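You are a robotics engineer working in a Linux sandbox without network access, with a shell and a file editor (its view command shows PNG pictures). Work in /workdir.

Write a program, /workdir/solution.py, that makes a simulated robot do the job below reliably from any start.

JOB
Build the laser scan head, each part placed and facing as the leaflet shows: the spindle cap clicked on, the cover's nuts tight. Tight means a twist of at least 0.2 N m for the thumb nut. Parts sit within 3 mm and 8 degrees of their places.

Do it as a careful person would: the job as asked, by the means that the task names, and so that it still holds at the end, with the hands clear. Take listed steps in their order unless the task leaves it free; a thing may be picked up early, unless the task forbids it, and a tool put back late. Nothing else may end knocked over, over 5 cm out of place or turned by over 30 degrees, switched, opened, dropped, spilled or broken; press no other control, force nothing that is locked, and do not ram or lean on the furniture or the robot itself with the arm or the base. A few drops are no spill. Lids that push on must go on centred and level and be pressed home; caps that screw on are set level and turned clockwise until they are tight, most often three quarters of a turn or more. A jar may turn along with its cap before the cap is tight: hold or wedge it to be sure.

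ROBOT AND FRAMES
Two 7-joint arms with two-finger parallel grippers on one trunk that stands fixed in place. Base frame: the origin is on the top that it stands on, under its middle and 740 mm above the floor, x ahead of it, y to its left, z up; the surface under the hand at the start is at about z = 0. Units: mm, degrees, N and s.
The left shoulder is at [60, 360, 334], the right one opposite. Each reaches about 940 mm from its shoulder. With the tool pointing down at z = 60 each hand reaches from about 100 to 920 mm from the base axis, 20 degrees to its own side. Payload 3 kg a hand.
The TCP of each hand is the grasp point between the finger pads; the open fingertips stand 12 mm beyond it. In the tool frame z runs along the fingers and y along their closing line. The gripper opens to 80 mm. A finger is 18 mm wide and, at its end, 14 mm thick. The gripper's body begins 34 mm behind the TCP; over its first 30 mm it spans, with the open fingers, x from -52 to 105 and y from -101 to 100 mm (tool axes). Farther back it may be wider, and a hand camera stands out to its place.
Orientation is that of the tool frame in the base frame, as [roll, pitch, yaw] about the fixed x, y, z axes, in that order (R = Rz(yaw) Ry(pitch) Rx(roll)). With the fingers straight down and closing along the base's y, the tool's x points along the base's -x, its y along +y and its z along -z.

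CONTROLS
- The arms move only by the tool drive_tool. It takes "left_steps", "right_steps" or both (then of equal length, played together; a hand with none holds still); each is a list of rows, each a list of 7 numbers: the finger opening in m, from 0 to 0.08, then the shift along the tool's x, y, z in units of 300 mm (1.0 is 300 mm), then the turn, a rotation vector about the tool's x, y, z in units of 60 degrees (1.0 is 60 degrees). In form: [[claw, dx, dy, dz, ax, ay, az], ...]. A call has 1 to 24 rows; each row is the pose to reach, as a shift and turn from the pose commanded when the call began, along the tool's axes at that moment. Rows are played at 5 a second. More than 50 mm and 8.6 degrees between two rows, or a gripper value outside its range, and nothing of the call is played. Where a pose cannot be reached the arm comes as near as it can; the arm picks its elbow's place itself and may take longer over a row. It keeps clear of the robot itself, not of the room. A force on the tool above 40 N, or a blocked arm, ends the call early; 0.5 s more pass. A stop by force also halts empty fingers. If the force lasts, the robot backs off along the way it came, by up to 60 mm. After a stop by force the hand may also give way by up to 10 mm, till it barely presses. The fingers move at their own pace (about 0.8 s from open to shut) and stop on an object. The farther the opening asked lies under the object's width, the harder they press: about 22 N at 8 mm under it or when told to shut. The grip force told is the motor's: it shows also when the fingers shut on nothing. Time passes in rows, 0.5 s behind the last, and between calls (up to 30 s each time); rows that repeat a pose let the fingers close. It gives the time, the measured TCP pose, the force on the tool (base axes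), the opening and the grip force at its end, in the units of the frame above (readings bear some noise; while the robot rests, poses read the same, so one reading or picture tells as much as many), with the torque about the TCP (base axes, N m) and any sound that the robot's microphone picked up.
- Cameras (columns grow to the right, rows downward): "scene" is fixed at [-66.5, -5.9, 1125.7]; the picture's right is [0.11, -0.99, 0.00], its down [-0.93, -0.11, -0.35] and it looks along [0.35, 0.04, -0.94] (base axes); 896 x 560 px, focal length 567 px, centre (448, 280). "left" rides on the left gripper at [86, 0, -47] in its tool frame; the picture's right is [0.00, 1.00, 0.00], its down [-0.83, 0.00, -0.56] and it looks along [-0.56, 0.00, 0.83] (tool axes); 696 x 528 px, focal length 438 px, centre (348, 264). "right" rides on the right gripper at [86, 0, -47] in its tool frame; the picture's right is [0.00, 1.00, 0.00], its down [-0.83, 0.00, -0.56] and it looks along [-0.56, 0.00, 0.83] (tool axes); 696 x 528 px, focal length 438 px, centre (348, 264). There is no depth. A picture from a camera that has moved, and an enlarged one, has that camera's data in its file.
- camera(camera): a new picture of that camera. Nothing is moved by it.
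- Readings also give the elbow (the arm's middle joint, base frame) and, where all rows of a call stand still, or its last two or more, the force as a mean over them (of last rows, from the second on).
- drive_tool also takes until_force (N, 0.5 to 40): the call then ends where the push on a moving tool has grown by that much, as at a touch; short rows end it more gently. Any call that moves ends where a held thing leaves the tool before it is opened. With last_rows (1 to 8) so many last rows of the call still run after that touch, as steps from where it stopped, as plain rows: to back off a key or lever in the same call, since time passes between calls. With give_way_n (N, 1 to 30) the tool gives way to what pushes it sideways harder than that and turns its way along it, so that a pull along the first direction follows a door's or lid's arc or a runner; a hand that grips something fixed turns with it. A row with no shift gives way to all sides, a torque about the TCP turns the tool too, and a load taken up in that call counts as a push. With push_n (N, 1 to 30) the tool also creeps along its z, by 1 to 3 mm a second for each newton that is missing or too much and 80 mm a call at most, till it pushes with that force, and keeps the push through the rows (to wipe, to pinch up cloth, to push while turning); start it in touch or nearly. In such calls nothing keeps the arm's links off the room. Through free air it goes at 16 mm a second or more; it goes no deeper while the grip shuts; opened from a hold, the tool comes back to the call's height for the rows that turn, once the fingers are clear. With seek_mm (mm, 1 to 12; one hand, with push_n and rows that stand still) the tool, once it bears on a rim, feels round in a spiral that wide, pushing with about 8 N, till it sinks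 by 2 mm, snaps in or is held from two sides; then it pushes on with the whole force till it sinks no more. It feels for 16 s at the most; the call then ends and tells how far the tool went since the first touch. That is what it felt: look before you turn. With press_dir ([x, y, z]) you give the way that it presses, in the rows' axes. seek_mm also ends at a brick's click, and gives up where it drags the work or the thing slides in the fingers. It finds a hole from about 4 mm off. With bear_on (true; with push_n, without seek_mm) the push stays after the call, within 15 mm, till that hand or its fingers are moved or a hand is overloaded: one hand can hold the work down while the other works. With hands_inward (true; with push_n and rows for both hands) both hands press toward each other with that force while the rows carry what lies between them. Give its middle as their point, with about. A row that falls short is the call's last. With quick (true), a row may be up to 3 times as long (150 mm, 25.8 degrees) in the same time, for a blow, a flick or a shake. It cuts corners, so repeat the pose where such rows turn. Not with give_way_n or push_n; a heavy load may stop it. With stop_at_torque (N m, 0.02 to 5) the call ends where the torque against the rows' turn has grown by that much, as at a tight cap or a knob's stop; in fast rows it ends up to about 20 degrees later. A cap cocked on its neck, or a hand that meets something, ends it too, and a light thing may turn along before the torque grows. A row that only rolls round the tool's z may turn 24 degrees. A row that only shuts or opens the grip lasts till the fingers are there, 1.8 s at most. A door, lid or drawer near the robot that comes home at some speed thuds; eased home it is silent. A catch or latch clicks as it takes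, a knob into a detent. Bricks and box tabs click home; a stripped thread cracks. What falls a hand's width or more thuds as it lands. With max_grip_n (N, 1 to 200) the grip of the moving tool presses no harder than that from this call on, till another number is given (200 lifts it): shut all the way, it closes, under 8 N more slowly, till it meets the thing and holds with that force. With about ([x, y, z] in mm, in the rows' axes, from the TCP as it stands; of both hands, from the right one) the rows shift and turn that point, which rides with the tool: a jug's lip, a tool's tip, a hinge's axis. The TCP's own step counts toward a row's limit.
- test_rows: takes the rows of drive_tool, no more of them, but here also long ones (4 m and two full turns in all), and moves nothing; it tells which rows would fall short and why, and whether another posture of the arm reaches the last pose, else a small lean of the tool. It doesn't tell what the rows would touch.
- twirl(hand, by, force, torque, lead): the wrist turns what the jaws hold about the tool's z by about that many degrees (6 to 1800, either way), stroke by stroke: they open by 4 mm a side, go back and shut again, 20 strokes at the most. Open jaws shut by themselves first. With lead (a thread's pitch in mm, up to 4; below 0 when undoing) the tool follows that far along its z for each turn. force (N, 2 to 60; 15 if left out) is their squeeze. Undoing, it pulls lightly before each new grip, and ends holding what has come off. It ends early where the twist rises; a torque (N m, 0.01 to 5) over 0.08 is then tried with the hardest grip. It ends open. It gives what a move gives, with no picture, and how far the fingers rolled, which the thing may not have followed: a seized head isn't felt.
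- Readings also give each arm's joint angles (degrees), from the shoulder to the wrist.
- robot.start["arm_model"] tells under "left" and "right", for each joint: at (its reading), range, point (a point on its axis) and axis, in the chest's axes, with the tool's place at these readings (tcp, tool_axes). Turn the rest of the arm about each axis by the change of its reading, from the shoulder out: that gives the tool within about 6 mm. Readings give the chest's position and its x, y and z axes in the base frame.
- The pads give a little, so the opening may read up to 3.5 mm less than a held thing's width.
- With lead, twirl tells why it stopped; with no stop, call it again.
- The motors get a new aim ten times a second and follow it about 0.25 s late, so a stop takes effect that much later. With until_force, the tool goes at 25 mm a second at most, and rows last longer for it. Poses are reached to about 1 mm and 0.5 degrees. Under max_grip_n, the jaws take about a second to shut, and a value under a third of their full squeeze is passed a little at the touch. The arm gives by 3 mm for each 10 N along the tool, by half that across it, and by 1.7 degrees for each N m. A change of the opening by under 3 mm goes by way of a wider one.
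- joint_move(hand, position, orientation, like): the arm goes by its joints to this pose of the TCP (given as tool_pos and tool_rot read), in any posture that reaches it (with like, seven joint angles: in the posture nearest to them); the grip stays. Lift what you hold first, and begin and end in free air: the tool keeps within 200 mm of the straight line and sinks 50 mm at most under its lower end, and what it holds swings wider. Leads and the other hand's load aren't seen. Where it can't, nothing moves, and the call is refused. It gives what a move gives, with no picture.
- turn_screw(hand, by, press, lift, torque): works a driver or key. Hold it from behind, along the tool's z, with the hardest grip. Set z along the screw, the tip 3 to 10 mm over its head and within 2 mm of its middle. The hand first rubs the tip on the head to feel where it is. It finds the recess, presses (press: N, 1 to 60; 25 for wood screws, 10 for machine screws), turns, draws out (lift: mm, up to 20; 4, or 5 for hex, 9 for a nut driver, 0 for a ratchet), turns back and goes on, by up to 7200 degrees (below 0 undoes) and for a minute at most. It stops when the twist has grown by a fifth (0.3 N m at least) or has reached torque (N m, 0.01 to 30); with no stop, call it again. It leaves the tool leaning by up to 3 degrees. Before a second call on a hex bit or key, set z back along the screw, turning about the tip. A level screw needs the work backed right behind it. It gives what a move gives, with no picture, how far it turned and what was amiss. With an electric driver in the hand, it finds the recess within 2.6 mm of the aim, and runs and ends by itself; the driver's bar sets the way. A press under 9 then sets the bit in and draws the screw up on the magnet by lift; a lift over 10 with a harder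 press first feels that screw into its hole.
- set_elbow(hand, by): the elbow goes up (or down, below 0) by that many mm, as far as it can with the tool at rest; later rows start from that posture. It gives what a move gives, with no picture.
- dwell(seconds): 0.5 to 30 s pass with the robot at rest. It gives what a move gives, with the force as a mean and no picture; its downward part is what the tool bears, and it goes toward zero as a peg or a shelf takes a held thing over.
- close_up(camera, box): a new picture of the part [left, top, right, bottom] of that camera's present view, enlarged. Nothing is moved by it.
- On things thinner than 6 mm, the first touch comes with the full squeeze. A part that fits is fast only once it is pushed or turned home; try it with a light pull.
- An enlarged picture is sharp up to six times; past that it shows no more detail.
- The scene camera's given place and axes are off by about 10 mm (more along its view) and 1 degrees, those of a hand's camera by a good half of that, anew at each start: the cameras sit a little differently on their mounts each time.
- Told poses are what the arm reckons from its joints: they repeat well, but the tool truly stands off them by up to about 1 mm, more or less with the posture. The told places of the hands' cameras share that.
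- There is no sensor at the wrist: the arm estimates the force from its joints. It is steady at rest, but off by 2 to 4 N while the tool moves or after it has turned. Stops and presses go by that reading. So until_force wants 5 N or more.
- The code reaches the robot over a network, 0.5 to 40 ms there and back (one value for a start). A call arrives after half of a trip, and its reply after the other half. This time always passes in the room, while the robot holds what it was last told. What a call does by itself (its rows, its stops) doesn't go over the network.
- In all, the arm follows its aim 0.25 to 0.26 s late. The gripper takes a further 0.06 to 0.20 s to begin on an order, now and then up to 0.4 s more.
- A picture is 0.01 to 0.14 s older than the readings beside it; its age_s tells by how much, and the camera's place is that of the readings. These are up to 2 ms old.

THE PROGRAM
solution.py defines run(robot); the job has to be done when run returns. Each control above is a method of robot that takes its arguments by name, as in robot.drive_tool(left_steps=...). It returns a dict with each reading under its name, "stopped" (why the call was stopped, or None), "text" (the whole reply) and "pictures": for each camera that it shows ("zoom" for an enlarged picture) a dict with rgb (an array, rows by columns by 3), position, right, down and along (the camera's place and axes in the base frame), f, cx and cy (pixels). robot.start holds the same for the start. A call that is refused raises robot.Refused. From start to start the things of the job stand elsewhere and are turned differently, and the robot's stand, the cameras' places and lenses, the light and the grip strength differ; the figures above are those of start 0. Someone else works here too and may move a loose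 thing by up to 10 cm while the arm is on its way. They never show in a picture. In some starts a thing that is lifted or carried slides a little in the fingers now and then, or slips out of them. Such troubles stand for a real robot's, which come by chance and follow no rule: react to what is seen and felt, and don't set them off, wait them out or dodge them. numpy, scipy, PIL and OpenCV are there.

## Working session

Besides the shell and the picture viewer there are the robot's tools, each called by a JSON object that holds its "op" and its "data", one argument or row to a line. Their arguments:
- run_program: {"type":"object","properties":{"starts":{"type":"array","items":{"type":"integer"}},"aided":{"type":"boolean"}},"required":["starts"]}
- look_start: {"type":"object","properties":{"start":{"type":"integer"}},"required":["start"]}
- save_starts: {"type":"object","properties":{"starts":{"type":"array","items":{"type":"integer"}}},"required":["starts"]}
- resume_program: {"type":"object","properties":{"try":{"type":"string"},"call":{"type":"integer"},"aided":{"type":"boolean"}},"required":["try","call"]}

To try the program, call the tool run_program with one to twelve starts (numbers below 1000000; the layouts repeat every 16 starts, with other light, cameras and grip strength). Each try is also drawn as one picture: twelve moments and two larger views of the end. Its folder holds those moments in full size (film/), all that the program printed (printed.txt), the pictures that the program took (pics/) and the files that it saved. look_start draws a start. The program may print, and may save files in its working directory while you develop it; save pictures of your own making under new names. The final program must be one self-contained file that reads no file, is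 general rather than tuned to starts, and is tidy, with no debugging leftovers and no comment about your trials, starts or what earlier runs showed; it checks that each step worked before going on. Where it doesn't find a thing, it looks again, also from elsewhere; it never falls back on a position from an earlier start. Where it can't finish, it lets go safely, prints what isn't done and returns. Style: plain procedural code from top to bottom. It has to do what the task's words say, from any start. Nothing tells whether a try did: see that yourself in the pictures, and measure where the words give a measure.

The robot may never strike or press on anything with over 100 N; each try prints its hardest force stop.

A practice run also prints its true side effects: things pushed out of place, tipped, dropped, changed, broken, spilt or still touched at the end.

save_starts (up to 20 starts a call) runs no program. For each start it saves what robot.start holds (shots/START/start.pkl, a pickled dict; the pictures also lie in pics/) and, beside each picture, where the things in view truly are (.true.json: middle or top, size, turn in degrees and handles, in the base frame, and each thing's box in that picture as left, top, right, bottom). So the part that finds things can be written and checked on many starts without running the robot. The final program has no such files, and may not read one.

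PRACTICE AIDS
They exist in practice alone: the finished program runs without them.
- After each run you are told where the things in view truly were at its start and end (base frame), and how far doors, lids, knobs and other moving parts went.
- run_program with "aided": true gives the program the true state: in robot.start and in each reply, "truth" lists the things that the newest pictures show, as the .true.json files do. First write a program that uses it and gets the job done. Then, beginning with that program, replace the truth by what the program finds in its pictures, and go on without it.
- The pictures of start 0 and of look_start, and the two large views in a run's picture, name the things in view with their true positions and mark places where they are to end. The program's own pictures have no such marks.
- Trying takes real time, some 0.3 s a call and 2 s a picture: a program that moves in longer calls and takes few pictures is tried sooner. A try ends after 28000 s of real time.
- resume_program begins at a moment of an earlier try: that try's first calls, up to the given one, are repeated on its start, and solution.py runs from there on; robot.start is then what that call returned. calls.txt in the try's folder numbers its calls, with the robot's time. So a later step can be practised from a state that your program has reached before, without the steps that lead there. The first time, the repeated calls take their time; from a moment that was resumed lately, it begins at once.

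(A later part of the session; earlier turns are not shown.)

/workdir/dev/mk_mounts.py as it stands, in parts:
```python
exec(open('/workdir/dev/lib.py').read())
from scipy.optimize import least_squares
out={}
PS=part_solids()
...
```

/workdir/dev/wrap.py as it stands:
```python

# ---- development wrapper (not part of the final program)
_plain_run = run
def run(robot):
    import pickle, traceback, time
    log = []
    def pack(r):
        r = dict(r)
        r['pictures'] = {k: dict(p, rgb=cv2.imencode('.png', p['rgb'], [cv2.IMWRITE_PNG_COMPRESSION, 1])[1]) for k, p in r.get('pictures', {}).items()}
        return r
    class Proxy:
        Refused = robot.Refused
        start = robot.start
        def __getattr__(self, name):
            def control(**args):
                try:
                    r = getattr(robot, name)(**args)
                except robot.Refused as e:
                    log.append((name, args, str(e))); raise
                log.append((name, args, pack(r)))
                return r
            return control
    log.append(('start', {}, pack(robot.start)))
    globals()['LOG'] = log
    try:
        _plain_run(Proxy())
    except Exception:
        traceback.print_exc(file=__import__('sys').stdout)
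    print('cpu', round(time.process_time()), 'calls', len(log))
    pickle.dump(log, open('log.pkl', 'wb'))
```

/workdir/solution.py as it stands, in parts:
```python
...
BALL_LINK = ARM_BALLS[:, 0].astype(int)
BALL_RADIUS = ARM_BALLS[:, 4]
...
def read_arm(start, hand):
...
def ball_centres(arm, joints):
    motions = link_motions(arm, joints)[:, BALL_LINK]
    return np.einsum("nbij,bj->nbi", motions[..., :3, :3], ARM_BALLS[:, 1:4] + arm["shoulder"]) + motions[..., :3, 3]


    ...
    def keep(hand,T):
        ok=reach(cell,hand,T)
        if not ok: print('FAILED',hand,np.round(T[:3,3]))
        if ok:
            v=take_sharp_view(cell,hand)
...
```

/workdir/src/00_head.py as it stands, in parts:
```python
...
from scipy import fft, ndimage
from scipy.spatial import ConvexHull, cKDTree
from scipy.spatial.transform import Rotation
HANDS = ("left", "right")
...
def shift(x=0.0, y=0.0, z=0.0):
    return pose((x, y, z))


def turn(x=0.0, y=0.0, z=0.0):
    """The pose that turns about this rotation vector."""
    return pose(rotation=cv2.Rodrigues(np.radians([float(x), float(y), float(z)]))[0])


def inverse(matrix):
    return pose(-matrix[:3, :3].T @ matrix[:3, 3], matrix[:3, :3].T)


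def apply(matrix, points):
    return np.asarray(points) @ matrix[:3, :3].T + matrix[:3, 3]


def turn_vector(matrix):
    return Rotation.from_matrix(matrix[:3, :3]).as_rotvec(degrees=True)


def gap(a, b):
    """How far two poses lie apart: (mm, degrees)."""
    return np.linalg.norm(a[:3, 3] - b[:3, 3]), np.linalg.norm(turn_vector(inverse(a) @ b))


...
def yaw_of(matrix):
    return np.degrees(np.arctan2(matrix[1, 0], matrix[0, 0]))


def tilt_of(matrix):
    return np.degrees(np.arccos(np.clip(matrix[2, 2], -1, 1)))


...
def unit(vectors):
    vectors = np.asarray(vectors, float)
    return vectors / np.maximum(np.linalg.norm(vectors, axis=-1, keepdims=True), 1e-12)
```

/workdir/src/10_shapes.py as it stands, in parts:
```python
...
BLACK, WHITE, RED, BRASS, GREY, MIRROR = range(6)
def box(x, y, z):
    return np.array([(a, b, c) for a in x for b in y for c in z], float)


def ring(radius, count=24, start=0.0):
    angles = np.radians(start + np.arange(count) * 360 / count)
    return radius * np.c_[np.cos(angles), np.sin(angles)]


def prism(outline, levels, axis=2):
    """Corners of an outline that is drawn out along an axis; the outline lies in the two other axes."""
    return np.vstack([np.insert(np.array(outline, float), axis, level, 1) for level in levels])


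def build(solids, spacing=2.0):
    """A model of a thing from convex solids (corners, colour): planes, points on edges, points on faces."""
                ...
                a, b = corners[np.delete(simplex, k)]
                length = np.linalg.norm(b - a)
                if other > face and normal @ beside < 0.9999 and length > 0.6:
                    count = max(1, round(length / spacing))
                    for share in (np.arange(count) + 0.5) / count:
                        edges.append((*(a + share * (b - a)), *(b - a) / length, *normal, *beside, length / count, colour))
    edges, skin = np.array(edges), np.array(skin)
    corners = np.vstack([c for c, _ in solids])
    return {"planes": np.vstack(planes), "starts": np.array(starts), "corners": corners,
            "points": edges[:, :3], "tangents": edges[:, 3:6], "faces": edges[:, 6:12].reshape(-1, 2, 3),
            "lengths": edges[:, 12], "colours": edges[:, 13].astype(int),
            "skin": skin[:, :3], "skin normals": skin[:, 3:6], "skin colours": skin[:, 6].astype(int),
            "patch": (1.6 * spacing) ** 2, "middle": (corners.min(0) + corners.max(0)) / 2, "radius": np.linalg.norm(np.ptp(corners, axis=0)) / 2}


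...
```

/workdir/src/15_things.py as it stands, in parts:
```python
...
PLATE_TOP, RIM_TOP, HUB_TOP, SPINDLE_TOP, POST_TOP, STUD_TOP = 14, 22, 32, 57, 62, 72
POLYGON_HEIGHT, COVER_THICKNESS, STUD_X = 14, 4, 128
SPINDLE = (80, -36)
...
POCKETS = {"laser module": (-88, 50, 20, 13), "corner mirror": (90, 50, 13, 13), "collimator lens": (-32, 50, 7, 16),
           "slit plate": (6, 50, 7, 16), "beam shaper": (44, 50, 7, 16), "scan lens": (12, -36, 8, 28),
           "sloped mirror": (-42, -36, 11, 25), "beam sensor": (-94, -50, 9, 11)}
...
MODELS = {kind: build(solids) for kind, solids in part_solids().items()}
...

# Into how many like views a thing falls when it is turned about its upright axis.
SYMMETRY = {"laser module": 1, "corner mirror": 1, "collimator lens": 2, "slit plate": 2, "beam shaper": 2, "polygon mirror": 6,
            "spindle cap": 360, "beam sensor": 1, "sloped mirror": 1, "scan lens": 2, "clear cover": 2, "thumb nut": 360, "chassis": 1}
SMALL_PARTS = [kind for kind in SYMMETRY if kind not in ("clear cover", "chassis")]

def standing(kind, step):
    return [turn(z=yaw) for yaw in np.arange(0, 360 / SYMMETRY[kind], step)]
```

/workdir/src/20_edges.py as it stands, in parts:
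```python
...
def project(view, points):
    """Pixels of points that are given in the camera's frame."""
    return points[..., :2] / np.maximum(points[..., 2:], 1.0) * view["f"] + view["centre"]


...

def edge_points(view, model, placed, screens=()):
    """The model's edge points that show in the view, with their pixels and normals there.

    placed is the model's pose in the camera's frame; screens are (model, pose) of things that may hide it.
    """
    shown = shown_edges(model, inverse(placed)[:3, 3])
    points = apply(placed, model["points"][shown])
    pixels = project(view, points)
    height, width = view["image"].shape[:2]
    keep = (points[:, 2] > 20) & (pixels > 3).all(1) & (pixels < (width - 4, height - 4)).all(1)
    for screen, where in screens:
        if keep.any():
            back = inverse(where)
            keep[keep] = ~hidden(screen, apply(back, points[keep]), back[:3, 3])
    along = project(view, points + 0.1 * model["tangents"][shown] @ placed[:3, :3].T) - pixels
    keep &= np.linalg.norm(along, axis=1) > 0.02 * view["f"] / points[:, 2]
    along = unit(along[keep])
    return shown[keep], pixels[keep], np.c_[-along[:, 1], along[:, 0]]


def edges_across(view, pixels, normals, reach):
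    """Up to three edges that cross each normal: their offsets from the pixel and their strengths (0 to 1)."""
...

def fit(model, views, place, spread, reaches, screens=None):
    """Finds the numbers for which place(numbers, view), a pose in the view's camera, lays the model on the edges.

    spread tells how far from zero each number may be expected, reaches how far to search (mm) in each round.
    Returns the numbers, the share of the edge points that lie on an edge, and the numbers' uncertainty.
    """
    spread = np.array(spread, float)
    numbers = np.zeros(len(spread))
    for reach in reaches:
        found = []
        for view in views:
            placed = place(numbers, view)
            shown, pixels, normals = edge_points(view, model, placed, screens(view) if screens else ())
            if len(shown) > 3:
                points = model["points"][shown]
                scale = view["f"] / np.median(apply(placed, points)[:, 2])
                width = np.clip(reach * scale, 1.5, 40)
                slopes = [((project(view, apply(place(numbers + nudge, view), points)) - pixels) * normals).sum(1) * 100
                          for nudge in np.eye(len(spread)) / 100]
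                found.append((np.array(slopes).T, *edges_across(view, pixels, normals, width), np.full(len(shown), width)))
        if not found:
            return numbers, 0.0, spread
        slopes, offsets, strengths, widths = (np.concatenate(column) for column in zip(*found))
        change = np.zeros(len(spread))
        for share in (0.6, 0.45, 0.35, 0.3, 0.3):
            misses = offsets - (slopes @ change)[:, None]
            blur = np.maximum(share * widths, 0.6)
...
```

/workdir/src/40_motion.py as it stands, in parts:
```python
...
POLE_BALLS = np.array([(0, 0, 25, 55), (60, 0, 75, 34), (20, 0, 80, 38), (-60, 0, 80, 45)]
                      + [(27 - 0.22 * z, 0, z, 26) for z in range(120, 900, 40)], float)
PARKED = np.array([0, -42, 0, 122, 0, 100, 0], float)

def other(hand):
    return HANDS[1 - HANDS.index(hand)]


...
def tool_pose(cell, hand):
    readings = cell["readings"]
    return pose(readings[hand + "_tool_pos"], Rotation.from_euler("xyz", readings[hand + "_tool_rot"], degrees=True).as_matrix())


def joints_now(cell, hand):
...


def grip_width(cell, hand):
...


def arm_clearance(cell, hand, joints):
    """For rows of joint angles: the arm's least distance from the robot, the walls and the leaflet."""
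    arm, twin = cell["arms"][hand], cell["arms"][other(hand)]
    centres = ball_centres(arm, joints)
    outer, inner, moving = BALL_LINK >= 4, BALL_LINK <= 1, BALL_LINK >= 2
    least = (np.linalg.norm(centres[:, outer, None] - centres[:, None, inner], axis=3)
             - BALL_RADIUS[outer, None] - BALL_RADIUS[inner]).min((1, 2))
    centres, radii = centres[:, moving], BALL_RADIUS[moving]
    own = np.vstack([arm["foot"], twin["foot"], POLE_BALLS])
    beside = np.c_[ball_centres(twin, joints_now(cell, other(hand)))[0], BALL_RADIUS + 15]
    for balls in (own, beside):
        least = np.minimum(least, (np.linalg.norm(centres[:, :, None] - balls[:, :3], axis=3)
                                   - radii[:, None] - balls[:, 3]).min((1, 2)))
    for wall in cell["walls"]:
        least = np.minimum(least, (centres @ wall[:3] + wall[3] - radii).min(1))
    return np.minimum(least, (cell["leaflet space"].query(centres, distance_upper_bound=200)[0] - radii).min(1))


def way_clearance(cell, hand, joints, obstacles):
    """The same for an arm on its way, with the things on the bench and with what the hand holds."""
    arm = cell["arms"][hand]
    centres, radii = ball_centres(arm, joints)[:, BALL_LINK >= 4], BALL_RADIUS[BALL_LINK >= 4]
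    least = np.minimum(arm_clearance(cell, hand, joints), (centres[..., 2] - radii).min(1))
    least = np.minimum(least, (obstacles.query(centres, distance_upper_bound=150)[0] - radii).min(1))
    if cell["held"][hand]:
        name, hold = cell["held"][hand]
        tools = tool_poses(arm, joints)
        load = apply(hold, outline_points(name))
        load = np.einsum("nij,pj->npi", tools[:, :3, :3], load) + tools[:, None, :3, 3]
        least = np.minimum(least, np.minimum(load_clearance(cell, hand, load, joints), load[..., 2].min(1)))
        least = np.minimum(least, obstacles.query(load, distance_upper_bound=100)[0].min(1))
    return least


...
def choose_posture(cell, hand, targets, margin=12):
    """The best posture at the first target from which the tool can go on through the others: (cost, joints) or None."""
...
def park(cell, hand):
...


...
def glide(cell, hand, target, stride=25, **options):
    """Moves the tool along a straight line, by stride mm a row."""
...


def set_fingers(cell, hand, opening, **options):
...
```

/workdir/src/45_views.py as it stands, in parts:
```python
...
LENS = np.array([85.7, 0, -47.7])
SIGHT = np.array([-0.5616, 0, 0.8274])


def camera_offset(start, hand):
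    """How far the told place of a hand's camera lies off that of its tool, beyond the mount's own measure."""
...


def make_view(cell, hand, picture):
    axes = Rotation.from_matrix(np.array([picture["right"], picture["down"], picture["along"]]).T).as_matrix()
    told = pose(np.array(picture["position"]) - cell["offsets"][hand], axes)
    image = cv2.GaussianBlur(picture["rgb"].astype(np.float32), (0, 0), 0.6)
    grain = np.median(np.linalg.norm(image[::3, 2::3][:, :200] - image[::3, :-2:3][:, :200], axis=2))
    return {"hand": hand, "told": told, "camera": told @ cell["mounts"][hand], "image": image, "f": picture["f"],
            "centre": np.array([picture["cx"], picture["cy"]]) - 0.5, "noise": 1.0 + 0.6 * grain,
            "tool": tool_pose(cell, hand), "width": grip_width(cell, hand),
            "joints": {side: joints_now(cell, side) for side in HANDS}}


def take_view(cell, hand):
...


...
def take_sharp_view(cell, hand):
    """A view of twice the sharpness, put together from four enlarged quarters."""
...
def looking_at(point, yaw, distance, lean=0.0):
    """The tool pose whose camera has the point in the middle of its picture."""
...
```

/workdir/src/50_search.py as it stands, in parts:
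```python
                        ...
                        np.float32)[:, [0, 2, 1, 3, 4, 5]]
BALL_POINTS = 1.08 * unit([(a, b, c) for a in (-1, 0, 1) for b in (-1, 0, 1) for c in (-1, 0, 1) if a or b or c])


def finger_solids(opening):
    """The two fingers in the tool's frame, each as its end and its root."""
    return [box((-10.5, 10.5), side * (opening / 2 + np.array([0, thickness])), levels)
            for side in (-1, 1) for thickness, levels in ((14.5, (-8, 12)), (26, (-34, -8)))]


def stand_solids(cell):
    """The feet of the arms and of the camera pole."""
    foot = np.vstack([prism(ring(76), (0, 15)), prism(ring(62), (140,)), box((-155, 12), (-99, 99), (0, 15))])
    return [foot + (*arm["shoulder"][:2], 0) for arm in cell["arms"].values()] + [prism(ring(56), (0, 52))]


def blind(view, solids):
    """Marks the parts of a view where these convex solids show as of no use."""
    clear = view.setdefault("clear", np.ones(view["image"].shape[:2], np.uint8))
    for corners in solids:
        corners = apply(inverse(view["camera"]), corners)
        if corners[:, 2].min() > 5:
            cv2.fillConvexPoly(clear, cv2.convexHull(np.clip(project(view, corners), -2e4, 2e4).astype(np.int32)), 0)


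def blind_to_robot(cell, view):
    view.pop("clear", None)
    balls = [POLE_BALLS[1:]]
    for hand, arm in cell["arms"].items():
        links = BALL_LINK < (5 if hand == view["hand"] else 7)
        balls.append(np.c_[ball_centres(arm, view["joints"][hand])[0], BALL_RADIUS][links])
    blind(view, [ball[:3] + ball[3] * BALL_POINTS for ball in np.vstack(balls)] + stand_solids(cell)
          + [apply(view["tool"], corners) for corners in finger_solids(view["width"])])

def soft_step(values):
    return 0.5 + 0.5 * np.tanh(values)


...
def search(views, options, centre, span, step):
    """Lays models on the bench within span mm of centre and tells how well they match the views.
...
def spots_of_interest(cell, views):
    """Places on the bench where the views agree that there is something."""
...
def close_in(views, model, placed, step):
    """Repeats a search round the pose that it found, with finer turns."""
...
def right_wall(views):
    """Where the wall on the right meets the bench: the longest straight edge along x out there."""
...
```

```bash
cd /workdir && python - <<'EOF'
s=open('/workdir/src/10_shapes.py').read()
s=s.replace('''"starts": np.array(starts), "corners": corners,''','''"starts": np.array(starts), "corners": corners, "solids": [c for c, _ in solids],''')
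open('/workdir/src/10_shapes.py','w').write(s)

s=open('/workdir/src/00_head.py').read()
s=s.replace('''def inverse(matrix):''','''def nudge(numbers):
    """The pose of a shift (three numbers) and a turn (three more)."""
    return shift(*numbers[:3]) @ turn(*numbers[3:])


def inverse(matrix):''')
s=s.replace("from scipy.spatial import ConvexHull","from scipy.optimize import least_squares\nfrom scipy.spatial import ConvexHull")
open('/workdir/src/00_head.py','w').write(s)

s=open('/workdir/src/20_edges.py').read()
s=s.replace('''numbers + nudge, view), points)) - pixels) * normals).sum(1) * 100
                          for nudge in''','''numbers + little, view), points)) - pixels) * normals).sum(1) * 100
                          for little in''')
s=s.replace('''    keep = (points[:, 2] > 20) & (pixels > 3).all(1) & (pixels < (width - 4, height - 4)).all(1)
''','''    keep = (points[:, 2] > 20) & (pixels > 3).all(1) & (pixels < (width - 4, height - 4)).all(1)
    keep[keep] = view["clear"][pixels[keep, 1].astype(int), pixels[keep, 0].astype(int)] > 0
''')
s=s.replace('''def edge_points(view, model, placed, screens=()):
    """The model's edge points that show in the view, with their pixels and normals there.

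    placed is the model's pose in the camera's frame; screens are (model, pose) of things that may hide it.
    """
''','''def edge_points(view, model, placed, screens=()):
    """The edge points of a model at this pose that show in the view, with their pixels and normals there.

    screens are (model, pose) of things that may hide it.
    """
    placed = inverse(view["camera"]) @ placed
''')
s=s.replace("back = inverse(where)","back = inverse(where) @ view[\"camera\"]")
old=s[s.index("def fit("):]
new='''def fit(model, views, start, spread, reaches, screens=(), pivot=None):
    """Moves a model from the pose start till it lies on the edges in the views.

    spread tells how far it may be expected to shift along and turn about the axes of the pose pivot (by default,
    its own), reaches how far to search (mm) in each round. Returns the pose, and the share of its edges that were found.
    """
    pivot = start if pivot is None else pivot
    spread, numbers = np.array(spread, float), np.zeros(6)

    def place(values):
        return pivot @ nudge(values) @ inverse(pivot) @ start

    for reach in reaches:
        found = []
        for view in views:
            shown, pixels, normals = edge_points(view, model, place(numbers), screens)
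            if len(shown) > 3:
                points = [apply(inverse(view["camera"]) @ place(numbers + little), model["points"][shown]) for little in np.eye(6) / 100]
                width = np.clip(reach * view["f"] / np.median(points[0][:, 2]), 1.5, 40)
                slopes = ((project(view, np.array(points)) - pixels) * normals).sum(2).T * 100
                found.append((slopes, *edges_across(view, pixels, normals, width), np.full(len(shown), width)))
        if not found:
            return start, 0.0
        slopes, offsets, strengths, widths = (np.concatenate(column) for column in zip(*found))
        change = np.zeros(6)
        for share in (0.6, 0.45, 0.35, 0.3, 0.3):
            misses = offsets - (slopes @ change)[:, None]
            blur = np.maximum(share * widths, 0.6)
            belief = strengths * np.exp(-0.5 * (misses / blur[:, None]) ** 2)
            weights = belief / (belief.sum(1, keepdims=True) + 0.15) / blur[:, None] ** 2 / 4
            firmness = slopes.T @ (slopes * weights.sum(1)[:, None]) + np.diag(spread ** -2.0)
            change += np.linalg.solve(firmness, slopes.T @ (weights * misses).sum(1) - (numbers + change) / spread ** 2)
        numbers = numbers + change
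    near = np.abs(offsets - (slopes @ change)[:, None]) < np.maximum(1.0, 0.5 * widths[:, None])
    return place(numbers), float(np.minimum(1, 2 * (strengths * near).max(1)).sum() / (len(near) + 5))
'''
s=s.replace(old,new)
open('/workdir/src/20_edges.py','w').write(s)

s=open('/workdir/src/45_views.py').read()
s=s.replace('''    return {"hand": hand, "told": told, "camera": told @ cell["mounts"][hand], "image": image, "f": picture["f"],
            "centre": np.array([picture["cx"], picture["cy"]]) - 0.5, "noise": 1.0 + 0.6 * grain,
            "tool": tool_pose(cell, hand), "width": grip_width(cell, hand),
            "joints": {side: joints_now(cell, side) for side in HANDS}}
''','''    view = {"hand": hand, "told": told, "image": image, "f": picture["f"], "noise": 1.0 + 0.6 * grain,
            "centre": np.array([picture["cx"], picture["cy"]]) - 0.5, "tool": tool_pose(cell, hand),
            "width": grip_width(cell, hand), "joints": {side: joints_now(cell, side) for side in HANDS}}
    place_camera(cell, view)
    return view
''')
t=open('/workdir/src/50_search.py').read()
blk=t[t.index('BALL_POINTS'):t.index('def soft_step')]
t=t.replace(blk,'\n\n')
open('/workdir/src/50_search.py','w').write(t)
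s=s.replace('''def make_view(''','''def blind(view, solids, margin=0.0):
    """Marks the parts of a view where these convex solids show as of no use."""
    for corners in solids:
        corners = apply(inverse(view["camera"]), corners[:, None] + margin * BALL_POINTS).reshape(-1, 3)
        if corners[:, 2].min() > 5:
            cv2.fillConvexPoly(view["clear"], cv2.convexHull(np.clip(project(view, corners), -2e4, 2e4).astype(np.int32)), 0)


def place_camera(cell, view):
    """Works out where the view's camera stood, and where in its picture the robot is in the way."""
    view["camera"] = view["told"] @ cell["mounts"][view["hand"]]
    view["clear"] = np.ones(view["image"].shape[:2], np.uint8)
    balls = [POLE_BALLS[1:]]
    for hand, arm in cell["arms"].items():
        links = BALL_LINK < (5 if hand == view["hand"] else 7)
        balls.append(np.c_[ball_centres(arm, view["joints"][hand])[0], BALL_RADIUS][links])
    blind(view, [ball[:3] + ball[3] * BALL_POINTS for ball in np.vstack(balls)] + stand_solids(cell))
    blind(view, [apply(view["tool"], corners) for corners in finger_solids(view["width"])])


def make_view(''')
s=s.replace('''SIGHT = np.array([-0.5616, 0, 0.8274])
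''','''SIGHT = np.array([-0.5616, 0, 0.8274])
BALL_POINTS = 1.08 * unit([(a, b, c) for a in (-1, 0, 1) for b in (-1, 0, 1) for c in (-1, 0, 1) if a or b or c])
''')
open('/workdir/src/45_views.py','w').write(s)

s=open('/workdir/src/40_motion.py').read()
s=s.replace('''def arm_clearance(''','''def finger_solids(opening):
    """The two fingers in the tool's frame, each as its end and its root."""
    return [box((-10, 10), side * (opening / 2 + np.array([0, thickness])), levels)
            for side in (-1, 1) for thickness, levels in ((14.5, (-8, 12)), (26, (-34, -8)))]


def stand_solids(cell):
    """The feet of the arms and of the camera pole."""
    foot = np.vstack([prism(ring(76), (0, 15)), prism(ring(62), (140,)), box((-155, 12), (-99, 99), (0, 15))])
    return [foot + (*arm["shoulder"][:2], 0) for arm in cell["arms"].values()] + [prism(ring(56), (0, 52))]


def obstacle_points(cell, without=None):
    """Points on the things that stand on the bench."""
    return np.vstack([cell["stand"]] + [apply(placed, BODIES[kind_of(name)]) for name, placed in cell["things"].items() if name != without])


def hand_clearance(points, tool, opening):
    """The least distance of the points from the gripper, and of the gripper from the bench."""
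    points = apply(inverse(tool), points[np.linalg.norm(points - tool[:3, 3], axis=1) < 190])
    least = 50.0
    for corners in finger_solids(opening) + HAND_SOLIDS:
        outside = np.maximum(corners.min(0) - points, points - corners.max(0))
        least = min(least, np.linalg.norm(np.maximum(outside, 0), axis=1).min(initial=50))
    return min([least] + [apply(tool, corners)[:, 2].min() for corners in HAND_SOLIDS])


def arm_clearance(''')
s=s.replace('''PARKED = ''','''HAND_SOLIDS = [box((-36, 36), (-102, 102), (-110, -34)), box((-52, 105), (-32, 32), (-110, -34))]
PARKED = ''')
s=s.replace("load = apply(hold, outline_points(name))","body = BODIES[kind_of(name)]\n        load = apply(hold, body[::len(body) // 120 + 1])")
open('/workdir/src/40_motion.py','w').write(s)

s=open('/workdir/src/15_things.py').read()
s=s.replace('''
# Into how many''','''
# Points all over each thing, to keep clear of. The cover's plate hardly shows in pictures, so its model lacks it.
BODIES = {kind: np.vstack([model["points"], model["skin"]]) for kind, model in MODELS.items()}
BODIES["clear cover"] = np.vstack([BODIES["clear cover"], box(np.linspace(-140, 140, 41), np.linspace(-85, 85, 25), (0, COVER_THICKNESS))])

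# Where each part belongs on the chassis, in the leaflet's order.
HOMES = {kind: shift(*POCKETS[kind][:2], PLATE_TOP) for kind in ("laser module", "corner mirror", "collimator lens", "slit plate", "beam shaper")}
HOMES |= {"polygon mirror": shift(*SPINDLE, HUB_TOP), "spindle cap": shift(*SPINDLE, HUB_TOP + POLYGON_HEIGHT)}
HOMES |= {kind: shift(*POCKETS[kind][:2], PLATE_TOP) for kind in ("beam sensor", "sloped mirror", "scan lens")}
HOMES |= {"clear cover": shift(z=POST_TOP), "thumb nut 1": shift(STUD_X, 0, POST_TOP + COVER_THICKNESS),
          "thumb nut 2": shift(-STUD_X, 0, POST_TOP + COVER_THICKNESS)}

# How each part can be gripped from above: the place of the TCP, the direction of the tool's x, and the width.
GRIPS = {"laser module": [((1, 0, 30), 0, 26)], "corner mirror": [((6.2, 6.2, 30), 135, 19.2)],
         "collimator lens": [((0, 0, 28), 0, 32), ((0, 0, 29), 90, 14)], "slit plate": [((0, 0, 30), 0, 32), ((0, 0, 30), 90, 14)],
         "beam shaper": [((0, 0, 29), 0, 32), ((0, 0, 29), 90, 14)], "polygon mirror": [((0, 0, 14.5), 90, 46.8)],
         "spindle cap": [((0, 0, 15), 0, 20)], "beam sensor": [((0, 0, 29), 0, 22)], "sloped mirror": [((-3, 0, 28), 0, 50)],
         "scan lens": [((0, 0, 29), 0, 56)], "clear cover": [((0, 0, 19), 0, 14.6)], "thumb nut": [((0, 0, 17), 0, 26.6)]}

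# Into how many''')
s=s.replace('''"spindle cap": 360''','''"spindle cap": 16''').replace('''"thumb nut": 360''','''"thumb nut": 10''')
s=s.replace('''def standing(kind, step):
    return [turn(z=yaw) for yaw in np.arange(0, 360 / SYMMETRY[kind], step)]
''','''def kind_of(name):
    return name.rstrip(" 12")


def standing(kind, step):
    return [turn(z=yaw) for yaw in np.arange(0, 360 / SYMMETRY[kind], step)]


def like_poses(kind, placed):
    """The poses in which a thing looks as it does in this one."""
    return [placed @ turn(z=360 * k / SYMMETRY[kind]) for k in range(SYMMETRY[kind])]


def nearest_like(kind, placed, wanted):
    return min(like_poses(kind, placed), key=lambda like: gap(like, wanted)[1])
''')
open('/workdir/src/15_things.py','w').write(s)
EOF
cat > src/60_survey.py <<'EOF'

# ---------------------------------------------------------------- finding the things

# For each hand: places on the bench to look at, and the direction of the tool's x for it.
SURVEY = {"right": [(430, -300, 165), (270, -260, 0)], "left": [(440, 0, 180), (420, 380, 180), (260, 380, 0), (240, 40, -20)]}
ON_BENCH = (4, 4, 0.7, 0.2, 0.2, 8)


def look_round(cell):
    """Views of the whole bench; each round is taken from other places than the last."""
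    along, turned = [(0, 0), (50, 35), (-30, -35)][cell["rounds"] % 3]
    cell["rounds"] += 1
    views = []
    for hand, stops in SURVEY.items():
        park(cell, other(hand))
        if grip_width(cell, hand) < 75:
            set_fingers(cell, hand, 80)
        for x, y, yaw in stops:
            if any(reach(cell, hand, looking_at((x, y + along, 0), yaw + share * turned, 480, 15)) for share in (1, -1, 0)):
                views.append(take_sharp_view(cell, hand))
    return views


def level(placed, height=0.0):
    return shift(*placed[:2, 3], height) @ turn(z=yaw_of(placed))


def set_chassis(cell, placed):
    cell["things"]["chassis"] = placed
    for name in cell["built"]:
        cell["things"][name] = placed @ HOMES[name]


def screens(cell, without):
    """The things that may hide another in a picture."""
    shown = [(MODELS[kind_of(name)], placed) for name, placed in cell["things"].items() if name not in (without, "leaflet")]
    return shown + [(MODELS[kind_of(held[0])], tool_pose(cell, hand) @ held[1]) for hand, held in cell["held"].items()
                    if held and held[0] != without]


def search_each(views, kind, rests, centre, span, step):
    """Searches for a big thing view by view. Returns the best score, the pose and the view."""
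    score, placed, view = max(((*search([view], [(MODELS[kind], rests)], centre, span, step)[0], view) for view in views), key=lambda r: r[0])
    return (score, placed, view) if score < 0 else (score, close_in([view], MODELS[kind], placed, 0.6 * step)[1], view)


def find_chassis(cell, views):
    score, placed, _ = search_each(views, "chassis", standing("chassis", 6), (300, -45, 15), 330, 4)
    if score > 15000:
        set_chassis(cell, placed)
    return score > 15000


def find_room(cell, views):
    """Finds the leaflet, the wall behind it and the wall on the right."""
    for view in views:
        blind(view, [apply(cell["things"]["chassis"], corners) for corners in MODELS["chassis"]["solids"]], 3)
    score, placed, _ = search_each(views, "leaflet", [turn(z=yaw) for yaw in range(-110, -69, 2)], (640, 0, 5), 260, 4)
    if score > 4000:
        placed = fit(MODELS["leaflet"], views, placed, (8, 8, 0.1, 0.1, 0.1, 1.5), (10, 7, 5, 3))[0]
        cell["things"]["leaflet"] = placed
        cell["leaflet space"] = cKDTree(apply(placed, BODIES["leaflet"]))
        cell["walls"][1] = np.array([-1, 0, 0, placed[0, 3] + 95])
    side, strength = right_wall(views)
    if strength > 0.3:
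        cell["walls"][0] = np.array([0, 1, 0, -side - 8])


def calibration_poses(cell, hand):
    """Five tool poses that look at the chassis from different sides."""
    poses = []
    for k, side in enumerate(range(0, 360, 72)):
        options = [looking_at(cell["things"]["chassis"][:3, 3], side + more, 300, 28 * (k % 2)) for more in (0, 20, -20)]
        choices = [(choice[0], index) for index, tool in enumerate(options) if (choice := choose_posture(cell, hand, [tool], 25))]
        poses += [options[min(choices)[1]]] if choices else []
    return sorted(poses, key=lambda tool: choose_posture(cell, hand, [tool])[1][6])


def calibrate(cell, hand):
    """Works out how a hand's camera truly sits on its mount, from views of the chassis."""
    park(cell, other(hand))
    sightings = []
    for tool in calibration_poses(cell, hand):
        if reach(cell, hand, tool):
            view = take_view(cell, hand)
            rests = [turn(z=yaw_of(cell["things"]["chassis"]) + more) for more in (-3, 0, 3)]
            score, placed, _ = search_each([view], "chassis", rests, (*cell["things"]["chassis"][:2, 3], 15), 40, 3)
            if score < 20000:
                return False
            eye = view["camera"][:3, 3] - placed[:3, 3]
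            placed, quality = max((fit(MODELS["chassis"], [view], shift(*unit(eye) * nearer) @ placed, (5, 5, 6, 1.2, 1.2, 1.5),
                                       (5, 4, 3, 2, 1.5, 1, 0.7, 0.5)) for nearer in (-8, 0, 8)), key=lambda r: r[1])
            note("sighting", hand, round(score), round(quality, 2))  # DEV
            if quality > 0.45:
                sightings.append((view["told"], inverse(view["camera"]) @ placed))
    chassis = level(cell["things"]["chassis"])

    def misses(numbers):
        errors = [inverse(chassis @ nudge(numbers[6:])) @ told @ nudge(numbers[:6]) @ seen for told, seen in sightings]
        return np.concatenate([np.r_[error[:3, 3], 4 * turn_vector(error)] for error in errors]
                              + [numbers * (0.05, 0.05, 0.05, 0.5, 0.5, 0.5, 0, 0, 0.3, 10, 10, 0)])

    if len(sightings) < 3:
        return False
    numbers = least_squares(misses, np.zeros(12)).x
    worst = np.abs(misses(numbers)[:-12]).max()
    note("mount", hand, numbers, "worst", round(worst, 2))  # DEV
    cell["mounts"][hand] = nudge(numbers[:6])
    set_chassis(cell, level(chassis @ nudge(numbers[6:])))
    return worst < 1.6


def identify(views, spot):
    """Which small part stands near this spot: (score, kind, pose)."""
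    results = search(views, [(MODELS[kind], standing(kind, 15)) for kind in SMALL_PARTS], spot, 36, 1.5)
    (score, placed), kind = max(zip(results, SMALL_PARTS), key=lambda r: r[0][0])
    if score > 200:
        score, placed = close_in(views, MODELS[kind], placed, 1.5)
    return score, kind, placed


def find_parts(cell, views):
    """Finds the parts that are not yet built in, in views of the whole bench."""
    things = cell["things"]
    wanted = [name for name in HOMES if name not in cell["built"]]
    for name in wanted:
        things.pop(name, None)
    for view in views:
        place_camera(cell, view)
        for name, placed in things.items():
            blind(view, [apply(placed, corners) for corners in MODELS[kind_of(name)]["solids"]], 6 if name == "leaflet" else 3)
    if "clear cover" in wanted:
        model = MODELS["clear cover"]
        (score, placed), = search(views, [(model, standing("clear cover", 3))], (320, -330, 12), 330, 2.5)
        if score > 1500:
            things["clear cover"] = level(fit(model, views, close_in(views, model, placed, 1.5)[1], ON_BENCH, (3, 2, 1.5, 1))[0])
            for view in views:
                blind(view, [apply(things["clear cover"], corners) for corners in model["solids"]], 3)
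    found = []
    for spot in spots_of_interest(cell, views):
        if all(score < 600 or np.linalg.norm(spot - placed[:3, 3]) > MODELS[kind]["radius"] + 12 for score, kind, placed in found):
            found.append(identify(views, spot))
    for score, kind, placed in sorted(found, key=lambda r: -r[0]):
        names = [name for name in wanted if kind_of(name) == kind and name not in things]
        if score > 300 and names and all(np.linalg.norm(placed[:2, 3] - taken[:2, 3]) > 20 for taken in things.values()):
            things[names[0]] = level(fit(MODELS[kind], views, placed, ON_BENCH, (2, 1.5, 1))[0])
            note(names[0], round(score), against(cell, names[0]))  # DEV


def take_stock(cell):
    """Looks over the whole bench and finds everything anew."""
    views = look_round(cell)
    if find_chassis(cell, views):
        find_parts(cell, views)


def get_bearings(cell):
    """Finds the chassis and the room, calibrates both cameras, and finds the parts."""
    calibrated = set()
    for _ in range(4):
        views = look_round(cell)
        if find_chassis(cell, views):
            find_room(cell, views)
            calibrated |= {hand for hand in HANDS if hand not in calibrated and calibrate(cell, hand)}
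            if len(calibrated) == len(HANDS):
                for view in views:
                    place_camera(cell, view)
                find_room(cell, views)
                find_parts(cell, views)
                return True
    return False
EOF
cat > src/90_run.py <<'EOF'

# ---------------------------------------------------------------- the job

def set_up(robot):
    """All that the program knows. Until the room has been seen, it is taken to be as tight as it could be."""
    start = robot.start
    cell = {"robot": robot, "readings": start, "things": {}, "built": [], "rounds": 0,
            "arms": {hand: read_arm(start, hand) for hand in HANDS}, "held": dict.fromkeys(HANDS),
            "opening": dict.fromkeys(HANDS, 80.0), "mounts": {hand: np.eye(4) for hand in HANDS},
            "offsets": {hand: camera_offset(start, hand) for hand in HANDS},
            "picture size": {hand: start["pictures"][hand]["rgb"].shape[:2] for hand in HANDS},
            "walls": [np.array([0, 1, 0, 490.0]), np.array([-1, 0, 0, 750.0])],
            "leaflet space": cKDTree([(480 + 20 * k, y, min(40 * k, 270)) for k in range(15) for y in range(-400, 400, 20)])}
    stand = build([(corners, GREY) for corners in stand_solids(cell)], 4.0)
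    cell["stand"] = np.vstack([stand["points"], stand["skin"]])
    return cell


def raise_hands(cell):
    for hand in HANDS:
        glide(cell, hand, shift(z=400 - tool_pose(cell, hand)[2, 3]) @ tool_pose(cell, hand), 40)


def run(robot):
    cell = set_up(robot)
    raise_hands(cell)
    print(get_bearings(cell))
EOF
cat > dev/notes.py <<'EOF'

# ---- development helpers (not part of the final program)
np.set_printoptions(precision=2, suppress=True, linewidth=200)
NOTES = open('notes.txt', 'w') if __name__ != '__main__' else __import__('sys').stdout
LOG = []
def note(*a): print(f'[{len(LOG) - 1}]', *a, file=NOTES, flush=True)
def true_pose(name, near):
    kind = kind_of(name)
    for n, a, r in reversed(LOG):
        if isinstance(r, str): continue
        c = [t for t in r.get('truth') or [] if t['name'].replace('scan head ', '') == kind]
        if c and (kind != 'thumb nut' or min(np.linalg.norm(np.array(t['centre'][:2]) - near[:2, 3]) for t in c) < 25):
            t = min(c, key=lambda t: np.linalg.norm(np.array(t['centre'][:2]) - near[:2, 3]))
            return shift(t['centre'][0], t['centre'][1], t['foot_top_z'][0]) @ turn(z=t['yaw']) @ shift(-{'laser module': 4.8, 'beam sensor': 2.8}.get(kind, 0)), t['tilt']
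def against(cell, name, placed=None):
    P = cell['things'][name] if placed is None else placed
    Q = true_pose(name, P)
    if Q is None: return f'at {P[:3, 3]} yaw {yaw_of(P):.1f} tilt {tilt_of(P):.1f}'
    sym = 360 / SYMMETRY.get(kind_of(name), 1)
    return f'off truth {P[:3, 3] - Q[0][:3, 3]} yaw {(yaw_of(P) - yaw_of(Q[0]) + sym / 2) % sym - sym / 2:.1f} tilt {tilt_of(P):.1f}/{Q[1]}'
EOF
cat > build.sh <<'EOF'
#!/bin/bash
# ./build.sh [dev|final] [extra file]
cd /workdir
if [ "$1" = final ]; then cat src/*.py | grep -v '# DEV$' > solution.py; else cat src/*.py dev/notes.py $2 dev/wrap.py > solution.py; fi
python -c "import ast;ast.parse(open('solution.py').read())" && wc -l solution.py
EOF
chmod +x build.sh; ./build.sh dev
```

```text
1118 solution.py
```

{"op": "run_program", "data": {
  "starts": [5],
  "aided": true
}}

```text
start 5: the program ran to its end; ended at 74 s after 57 calls; force stops 0; side effects: none; picture: runs/010_start5/film.png
truly, at the start (base frame, mm): scan head chassis middle [263.0, 24.0, 36.0], turned 141.0 degrees; laser module middle [542.0, 318.0, 21.0], turned -33.0 degrees; collimator lens middle [420.0, 376.0, 21.0], turned 77.0 degrees; slit plate middle [261.0, 349.0, 21.0], turned 176.0 degrees; beam shaper middle [356.0, 391.0, 18.0], turned -112.0 degrees; corner mirror middle [175.0, 508.0, 20.0], turned -126.0 degrees; scan lens middle [342.0, 257.0, 18.0], turned 73.0 degrees; sloped mirror middle [265.0, 227.0, 18.0], turned -37.0 degrees; beam sensor middle [476.0, 431.0, 16.0], turned 117.0 degrees; polygon mirror middle [444.0, 299.0, 7.0], turned -13.0 degrees; clear cover middle [243.0, -339.0, 12.0], turned -107.0 degrees; spindle cap middle [212.0, 230.0, 8.0], turned 153.0 degrees; thumb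 nut middle [494.0, -264.0, 9.0], turned -88.0 degrees; thumb nut middle [509.0, -29.0, 9.0], turned 110.0 degrees; leaflet middle [657.0, -22.0, 133.0], turned -90.0 degrees
truly, at the end (base frame, mm): scan head chassis middle [263.0, 24.0, 36.0], turned 141.0 degrees; laser module middle [542.0, 318.0, 21.0], turned -33.0 degrees; collimator lens middle [420.0, 376.0, 21.0], turned 77.0 degrees; slit plate middle [261.0, 349.0, 21.0], turned 176.0 degrees; beam shaper middle [356.0, 391.0, 18.0], turned -112.0 degrees; corner mirror middle [175.0, 508.0, 20.0], turned -126.0 degrees; scan lens middle [342.0, 257.0, 18.0], turned 73.0 degrees; sloped mirror middle [265.0, 227.0, 18.0], turned -37.0 degrees; beam sensor middle [476.0, 431.0, 16.0], turned 117.0 degrees; polygon mirror middle [444.0, 299.0, 7.0], turned -13.0 degrees; clear cover middle [243.0, -339.0, 12.0], turned -107.0 degrees; spindle cap middle [212.0, 230.0, 8.0], turned 153.0 degrees; thumb nut middle [494.0, -264.0, 9.0], turned -88.0 degrees; thumb nut middle [509.0, -29.0, 9.0], turned 110.0 degrees; leaflet middle [657.0, -22.0, 133.0], turned -90.0 degrees
True
cpu 44 calls 58
```

```bash
cd /workdir && cat runs/010_start5/notes.txt; wc -l src/*.py; python - <<'EOF'
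import pickle
log=pickle.load(open('/workdir/runs/010_start5/log.pkl','rb'))
for n,a,r in log[-3:]:
    print(n,a, {k:v for k,v in r.items() if k not in('pictures','truth')} if n!='camera' else list(r))
EOF
```

```text
[36] sighting left 57877 0.87
[38] sighting left 54474 0.87
[40] sighting left 35398 0.8
[42] sighting left 38079 0.82
[44] sighting left 36881 0.8
[44] mount left [-4.52  0.83  8.15 -0.53 -0.23 -0.58 -5.88  3.18 -0.57  0.01 -0.01 -0.55] worst 0.72
[49] sighting right 51756 0.81
[51] sighting right 60702 0.83
[53] sighting right 44157 0.78
[55] sighting right 36517 0.75
[57] sighting right 35939 0.76
[57] mount right [-0.88 -6.82  4.74 -0.54  0.53  0.16 -0.81 -0.15 -0.32 -0.01  0.    0.2 ] worst 0.54
[57] laser module 2646 off truth [ 0.24 -0.85  0.  ] yaw -0.9 tilt 0.0/0
[57] sloped mirror 1989 off truth [0.06 0.98 0.  ] yaw -0.7 tilt 0.0/0
[57] scan lens 1988 off truth [ 1.25 -0.02  0.  ] yaw -0.7 tilt 0.0/0
[57] polygon mirror 1360 off truth [ 0.58 -0.26  0.  ] yaw 0.7 tilt 0.0/0
[57] beam shaper 1261 off truth [-0.55  0.63  0.  ] yaw 0.0 tilt 0.0/0
[57] thumb nut 1 1042 off truth [-0.02 -0.48  0.  ] yaw -10.4 tilt 0.0/0
[57] corner mirror 1029 off truth [1.09 1.16 0.  ] yaw 0.4 tilt 0.0/0
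[57] thumb nut 2 1013 off truth [ 0.51 -0.27  0.  ] yaw 0.5 tilt 0.0/0
[57] beam sensor 972 off truth [-0.53 -0.91  0.  ] yaw -0.0 tilt 0.0/0
[57] spindle cap 911 off truth [0.08 1.53 0.  ] yaw -1.1 tilt 0.0/0
[57] slit plate 862 off truth [-0.18  0.94  0.  ] yaw 0.3 tilt 0.0/0
[57] collimator lens 798 off truth [-0.43 -0.59  0.  ] yaw -1.3 tilt 0.0/0
   78 src/00_head.py
   71 src/10_shapes.py
  107 src/15_things.py
   86 src/20_edges.py
  111 src/30_arm.py
  219 src/40_motion.py
   72 src/45_views.py
  126 src/50_search.py
  171 src/60_survey.py
   27 src/90_run.py
 1068 total
camera {'camera': 'right'} ['stopped', 'text', 'taken', 'truth', 'pictures']
joint_move {'hand': 'right', 'position': [263.35713880800887, 3.820291012483178, 215.91150728748806], 'orientation': [180.0, -28.000000000000014, 92.00000000000001], 'like': [62.41427765064214, -16.19132733719642, 1.6938143053059596, 161.65814161631852, 55.24401130393379, 16.063867694869145, 100.91822169975373]} {'stopped': None, 'text': 't: 73.5\nleft_tool_pos: [361.5, 359.4, 564.9]\nleft_tool_rot: [179.9, -0.1, -126.5]\nleft_wrist_force: [-1.4, 2.4, 0.7]\nleft_moment: [-0.31, -0.2, -0.07]\nleft_grip_width: 80.0\nleft_gripper_force: 0.1\nleft_joint angles: [0.7, -41.9, -0.4, 122.0, -0.2, 100.1, 53.8]\nleft_elbow: [-89.9, 362.1, 624.1]\nright_tool_pos: [263.5, 3.4, 215.6]\nright_tool_rot: [-179.9, -28.0, 91.8]\nright_wrist_force: [0.7, 0.5, 0.3]\nright_moment: [-0.14, 0.28, -0.07]\nright_grip_width: 80.0\nright_gripper_force: 0.0\nright_joint angles: [61.5, -16.2, 2.6, 161.6, 55.8, 16.2, 100.6]\nright_elbow: [52.1, -365.9, 660.0]\nchest position: [0.1, -0.1, 334.0]\nchest axes: [[1.0, -0.0001, 0.0], [0.0001, 1.0, 0.0], [0.0, 0.0, 1.0]]', 't': 73.5, 'left_tool_pos': [361.5, 359.4, 564.9], 'left_tool_rot': [179.9, -0.1, -126.5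], 'left_wrist_force': [-1.4, 2.4, 0.7], 'left_moment': [-0.31, -0.2, -0.07], 'left_grip_width': 80.0, 'left_gripper_force': 0.1, 'left_joint angles': [0.7, -41.9, -0.4, 122.0, -0.2, 100.1, 53.8], 'left_elbow': [-89.9, 362.1, 624.1], 'right_tool_pos': [263.5, 3.4, 215.6], 'right_tool_rot': [-179.9, -28.0, 91.8], 'right_wrist_force': [0.7, 0.5, 0.3], 'right_moment': [-0.14, 0.28, -0.07], 'right_grip_width': 80.0, 'right_gripper_force': 0.0, 'right_joint angles': [61.5, -16.2, 2.6, 161.6, 55.8, 16.2, 100.6], 'right_elbow': [52.1, -365.9, 660.0], 'chest position': [0.1, -0.1, 334.0], 'chest axes': [[1.0, -0.0001, 0.0], [0.0001, 1.0, 0.0], [0.0, 0.0, 1.0]]}
camera {'camera': 'right'} ['stopped', 'text', 'taken', 'truth', 'pictures']
```

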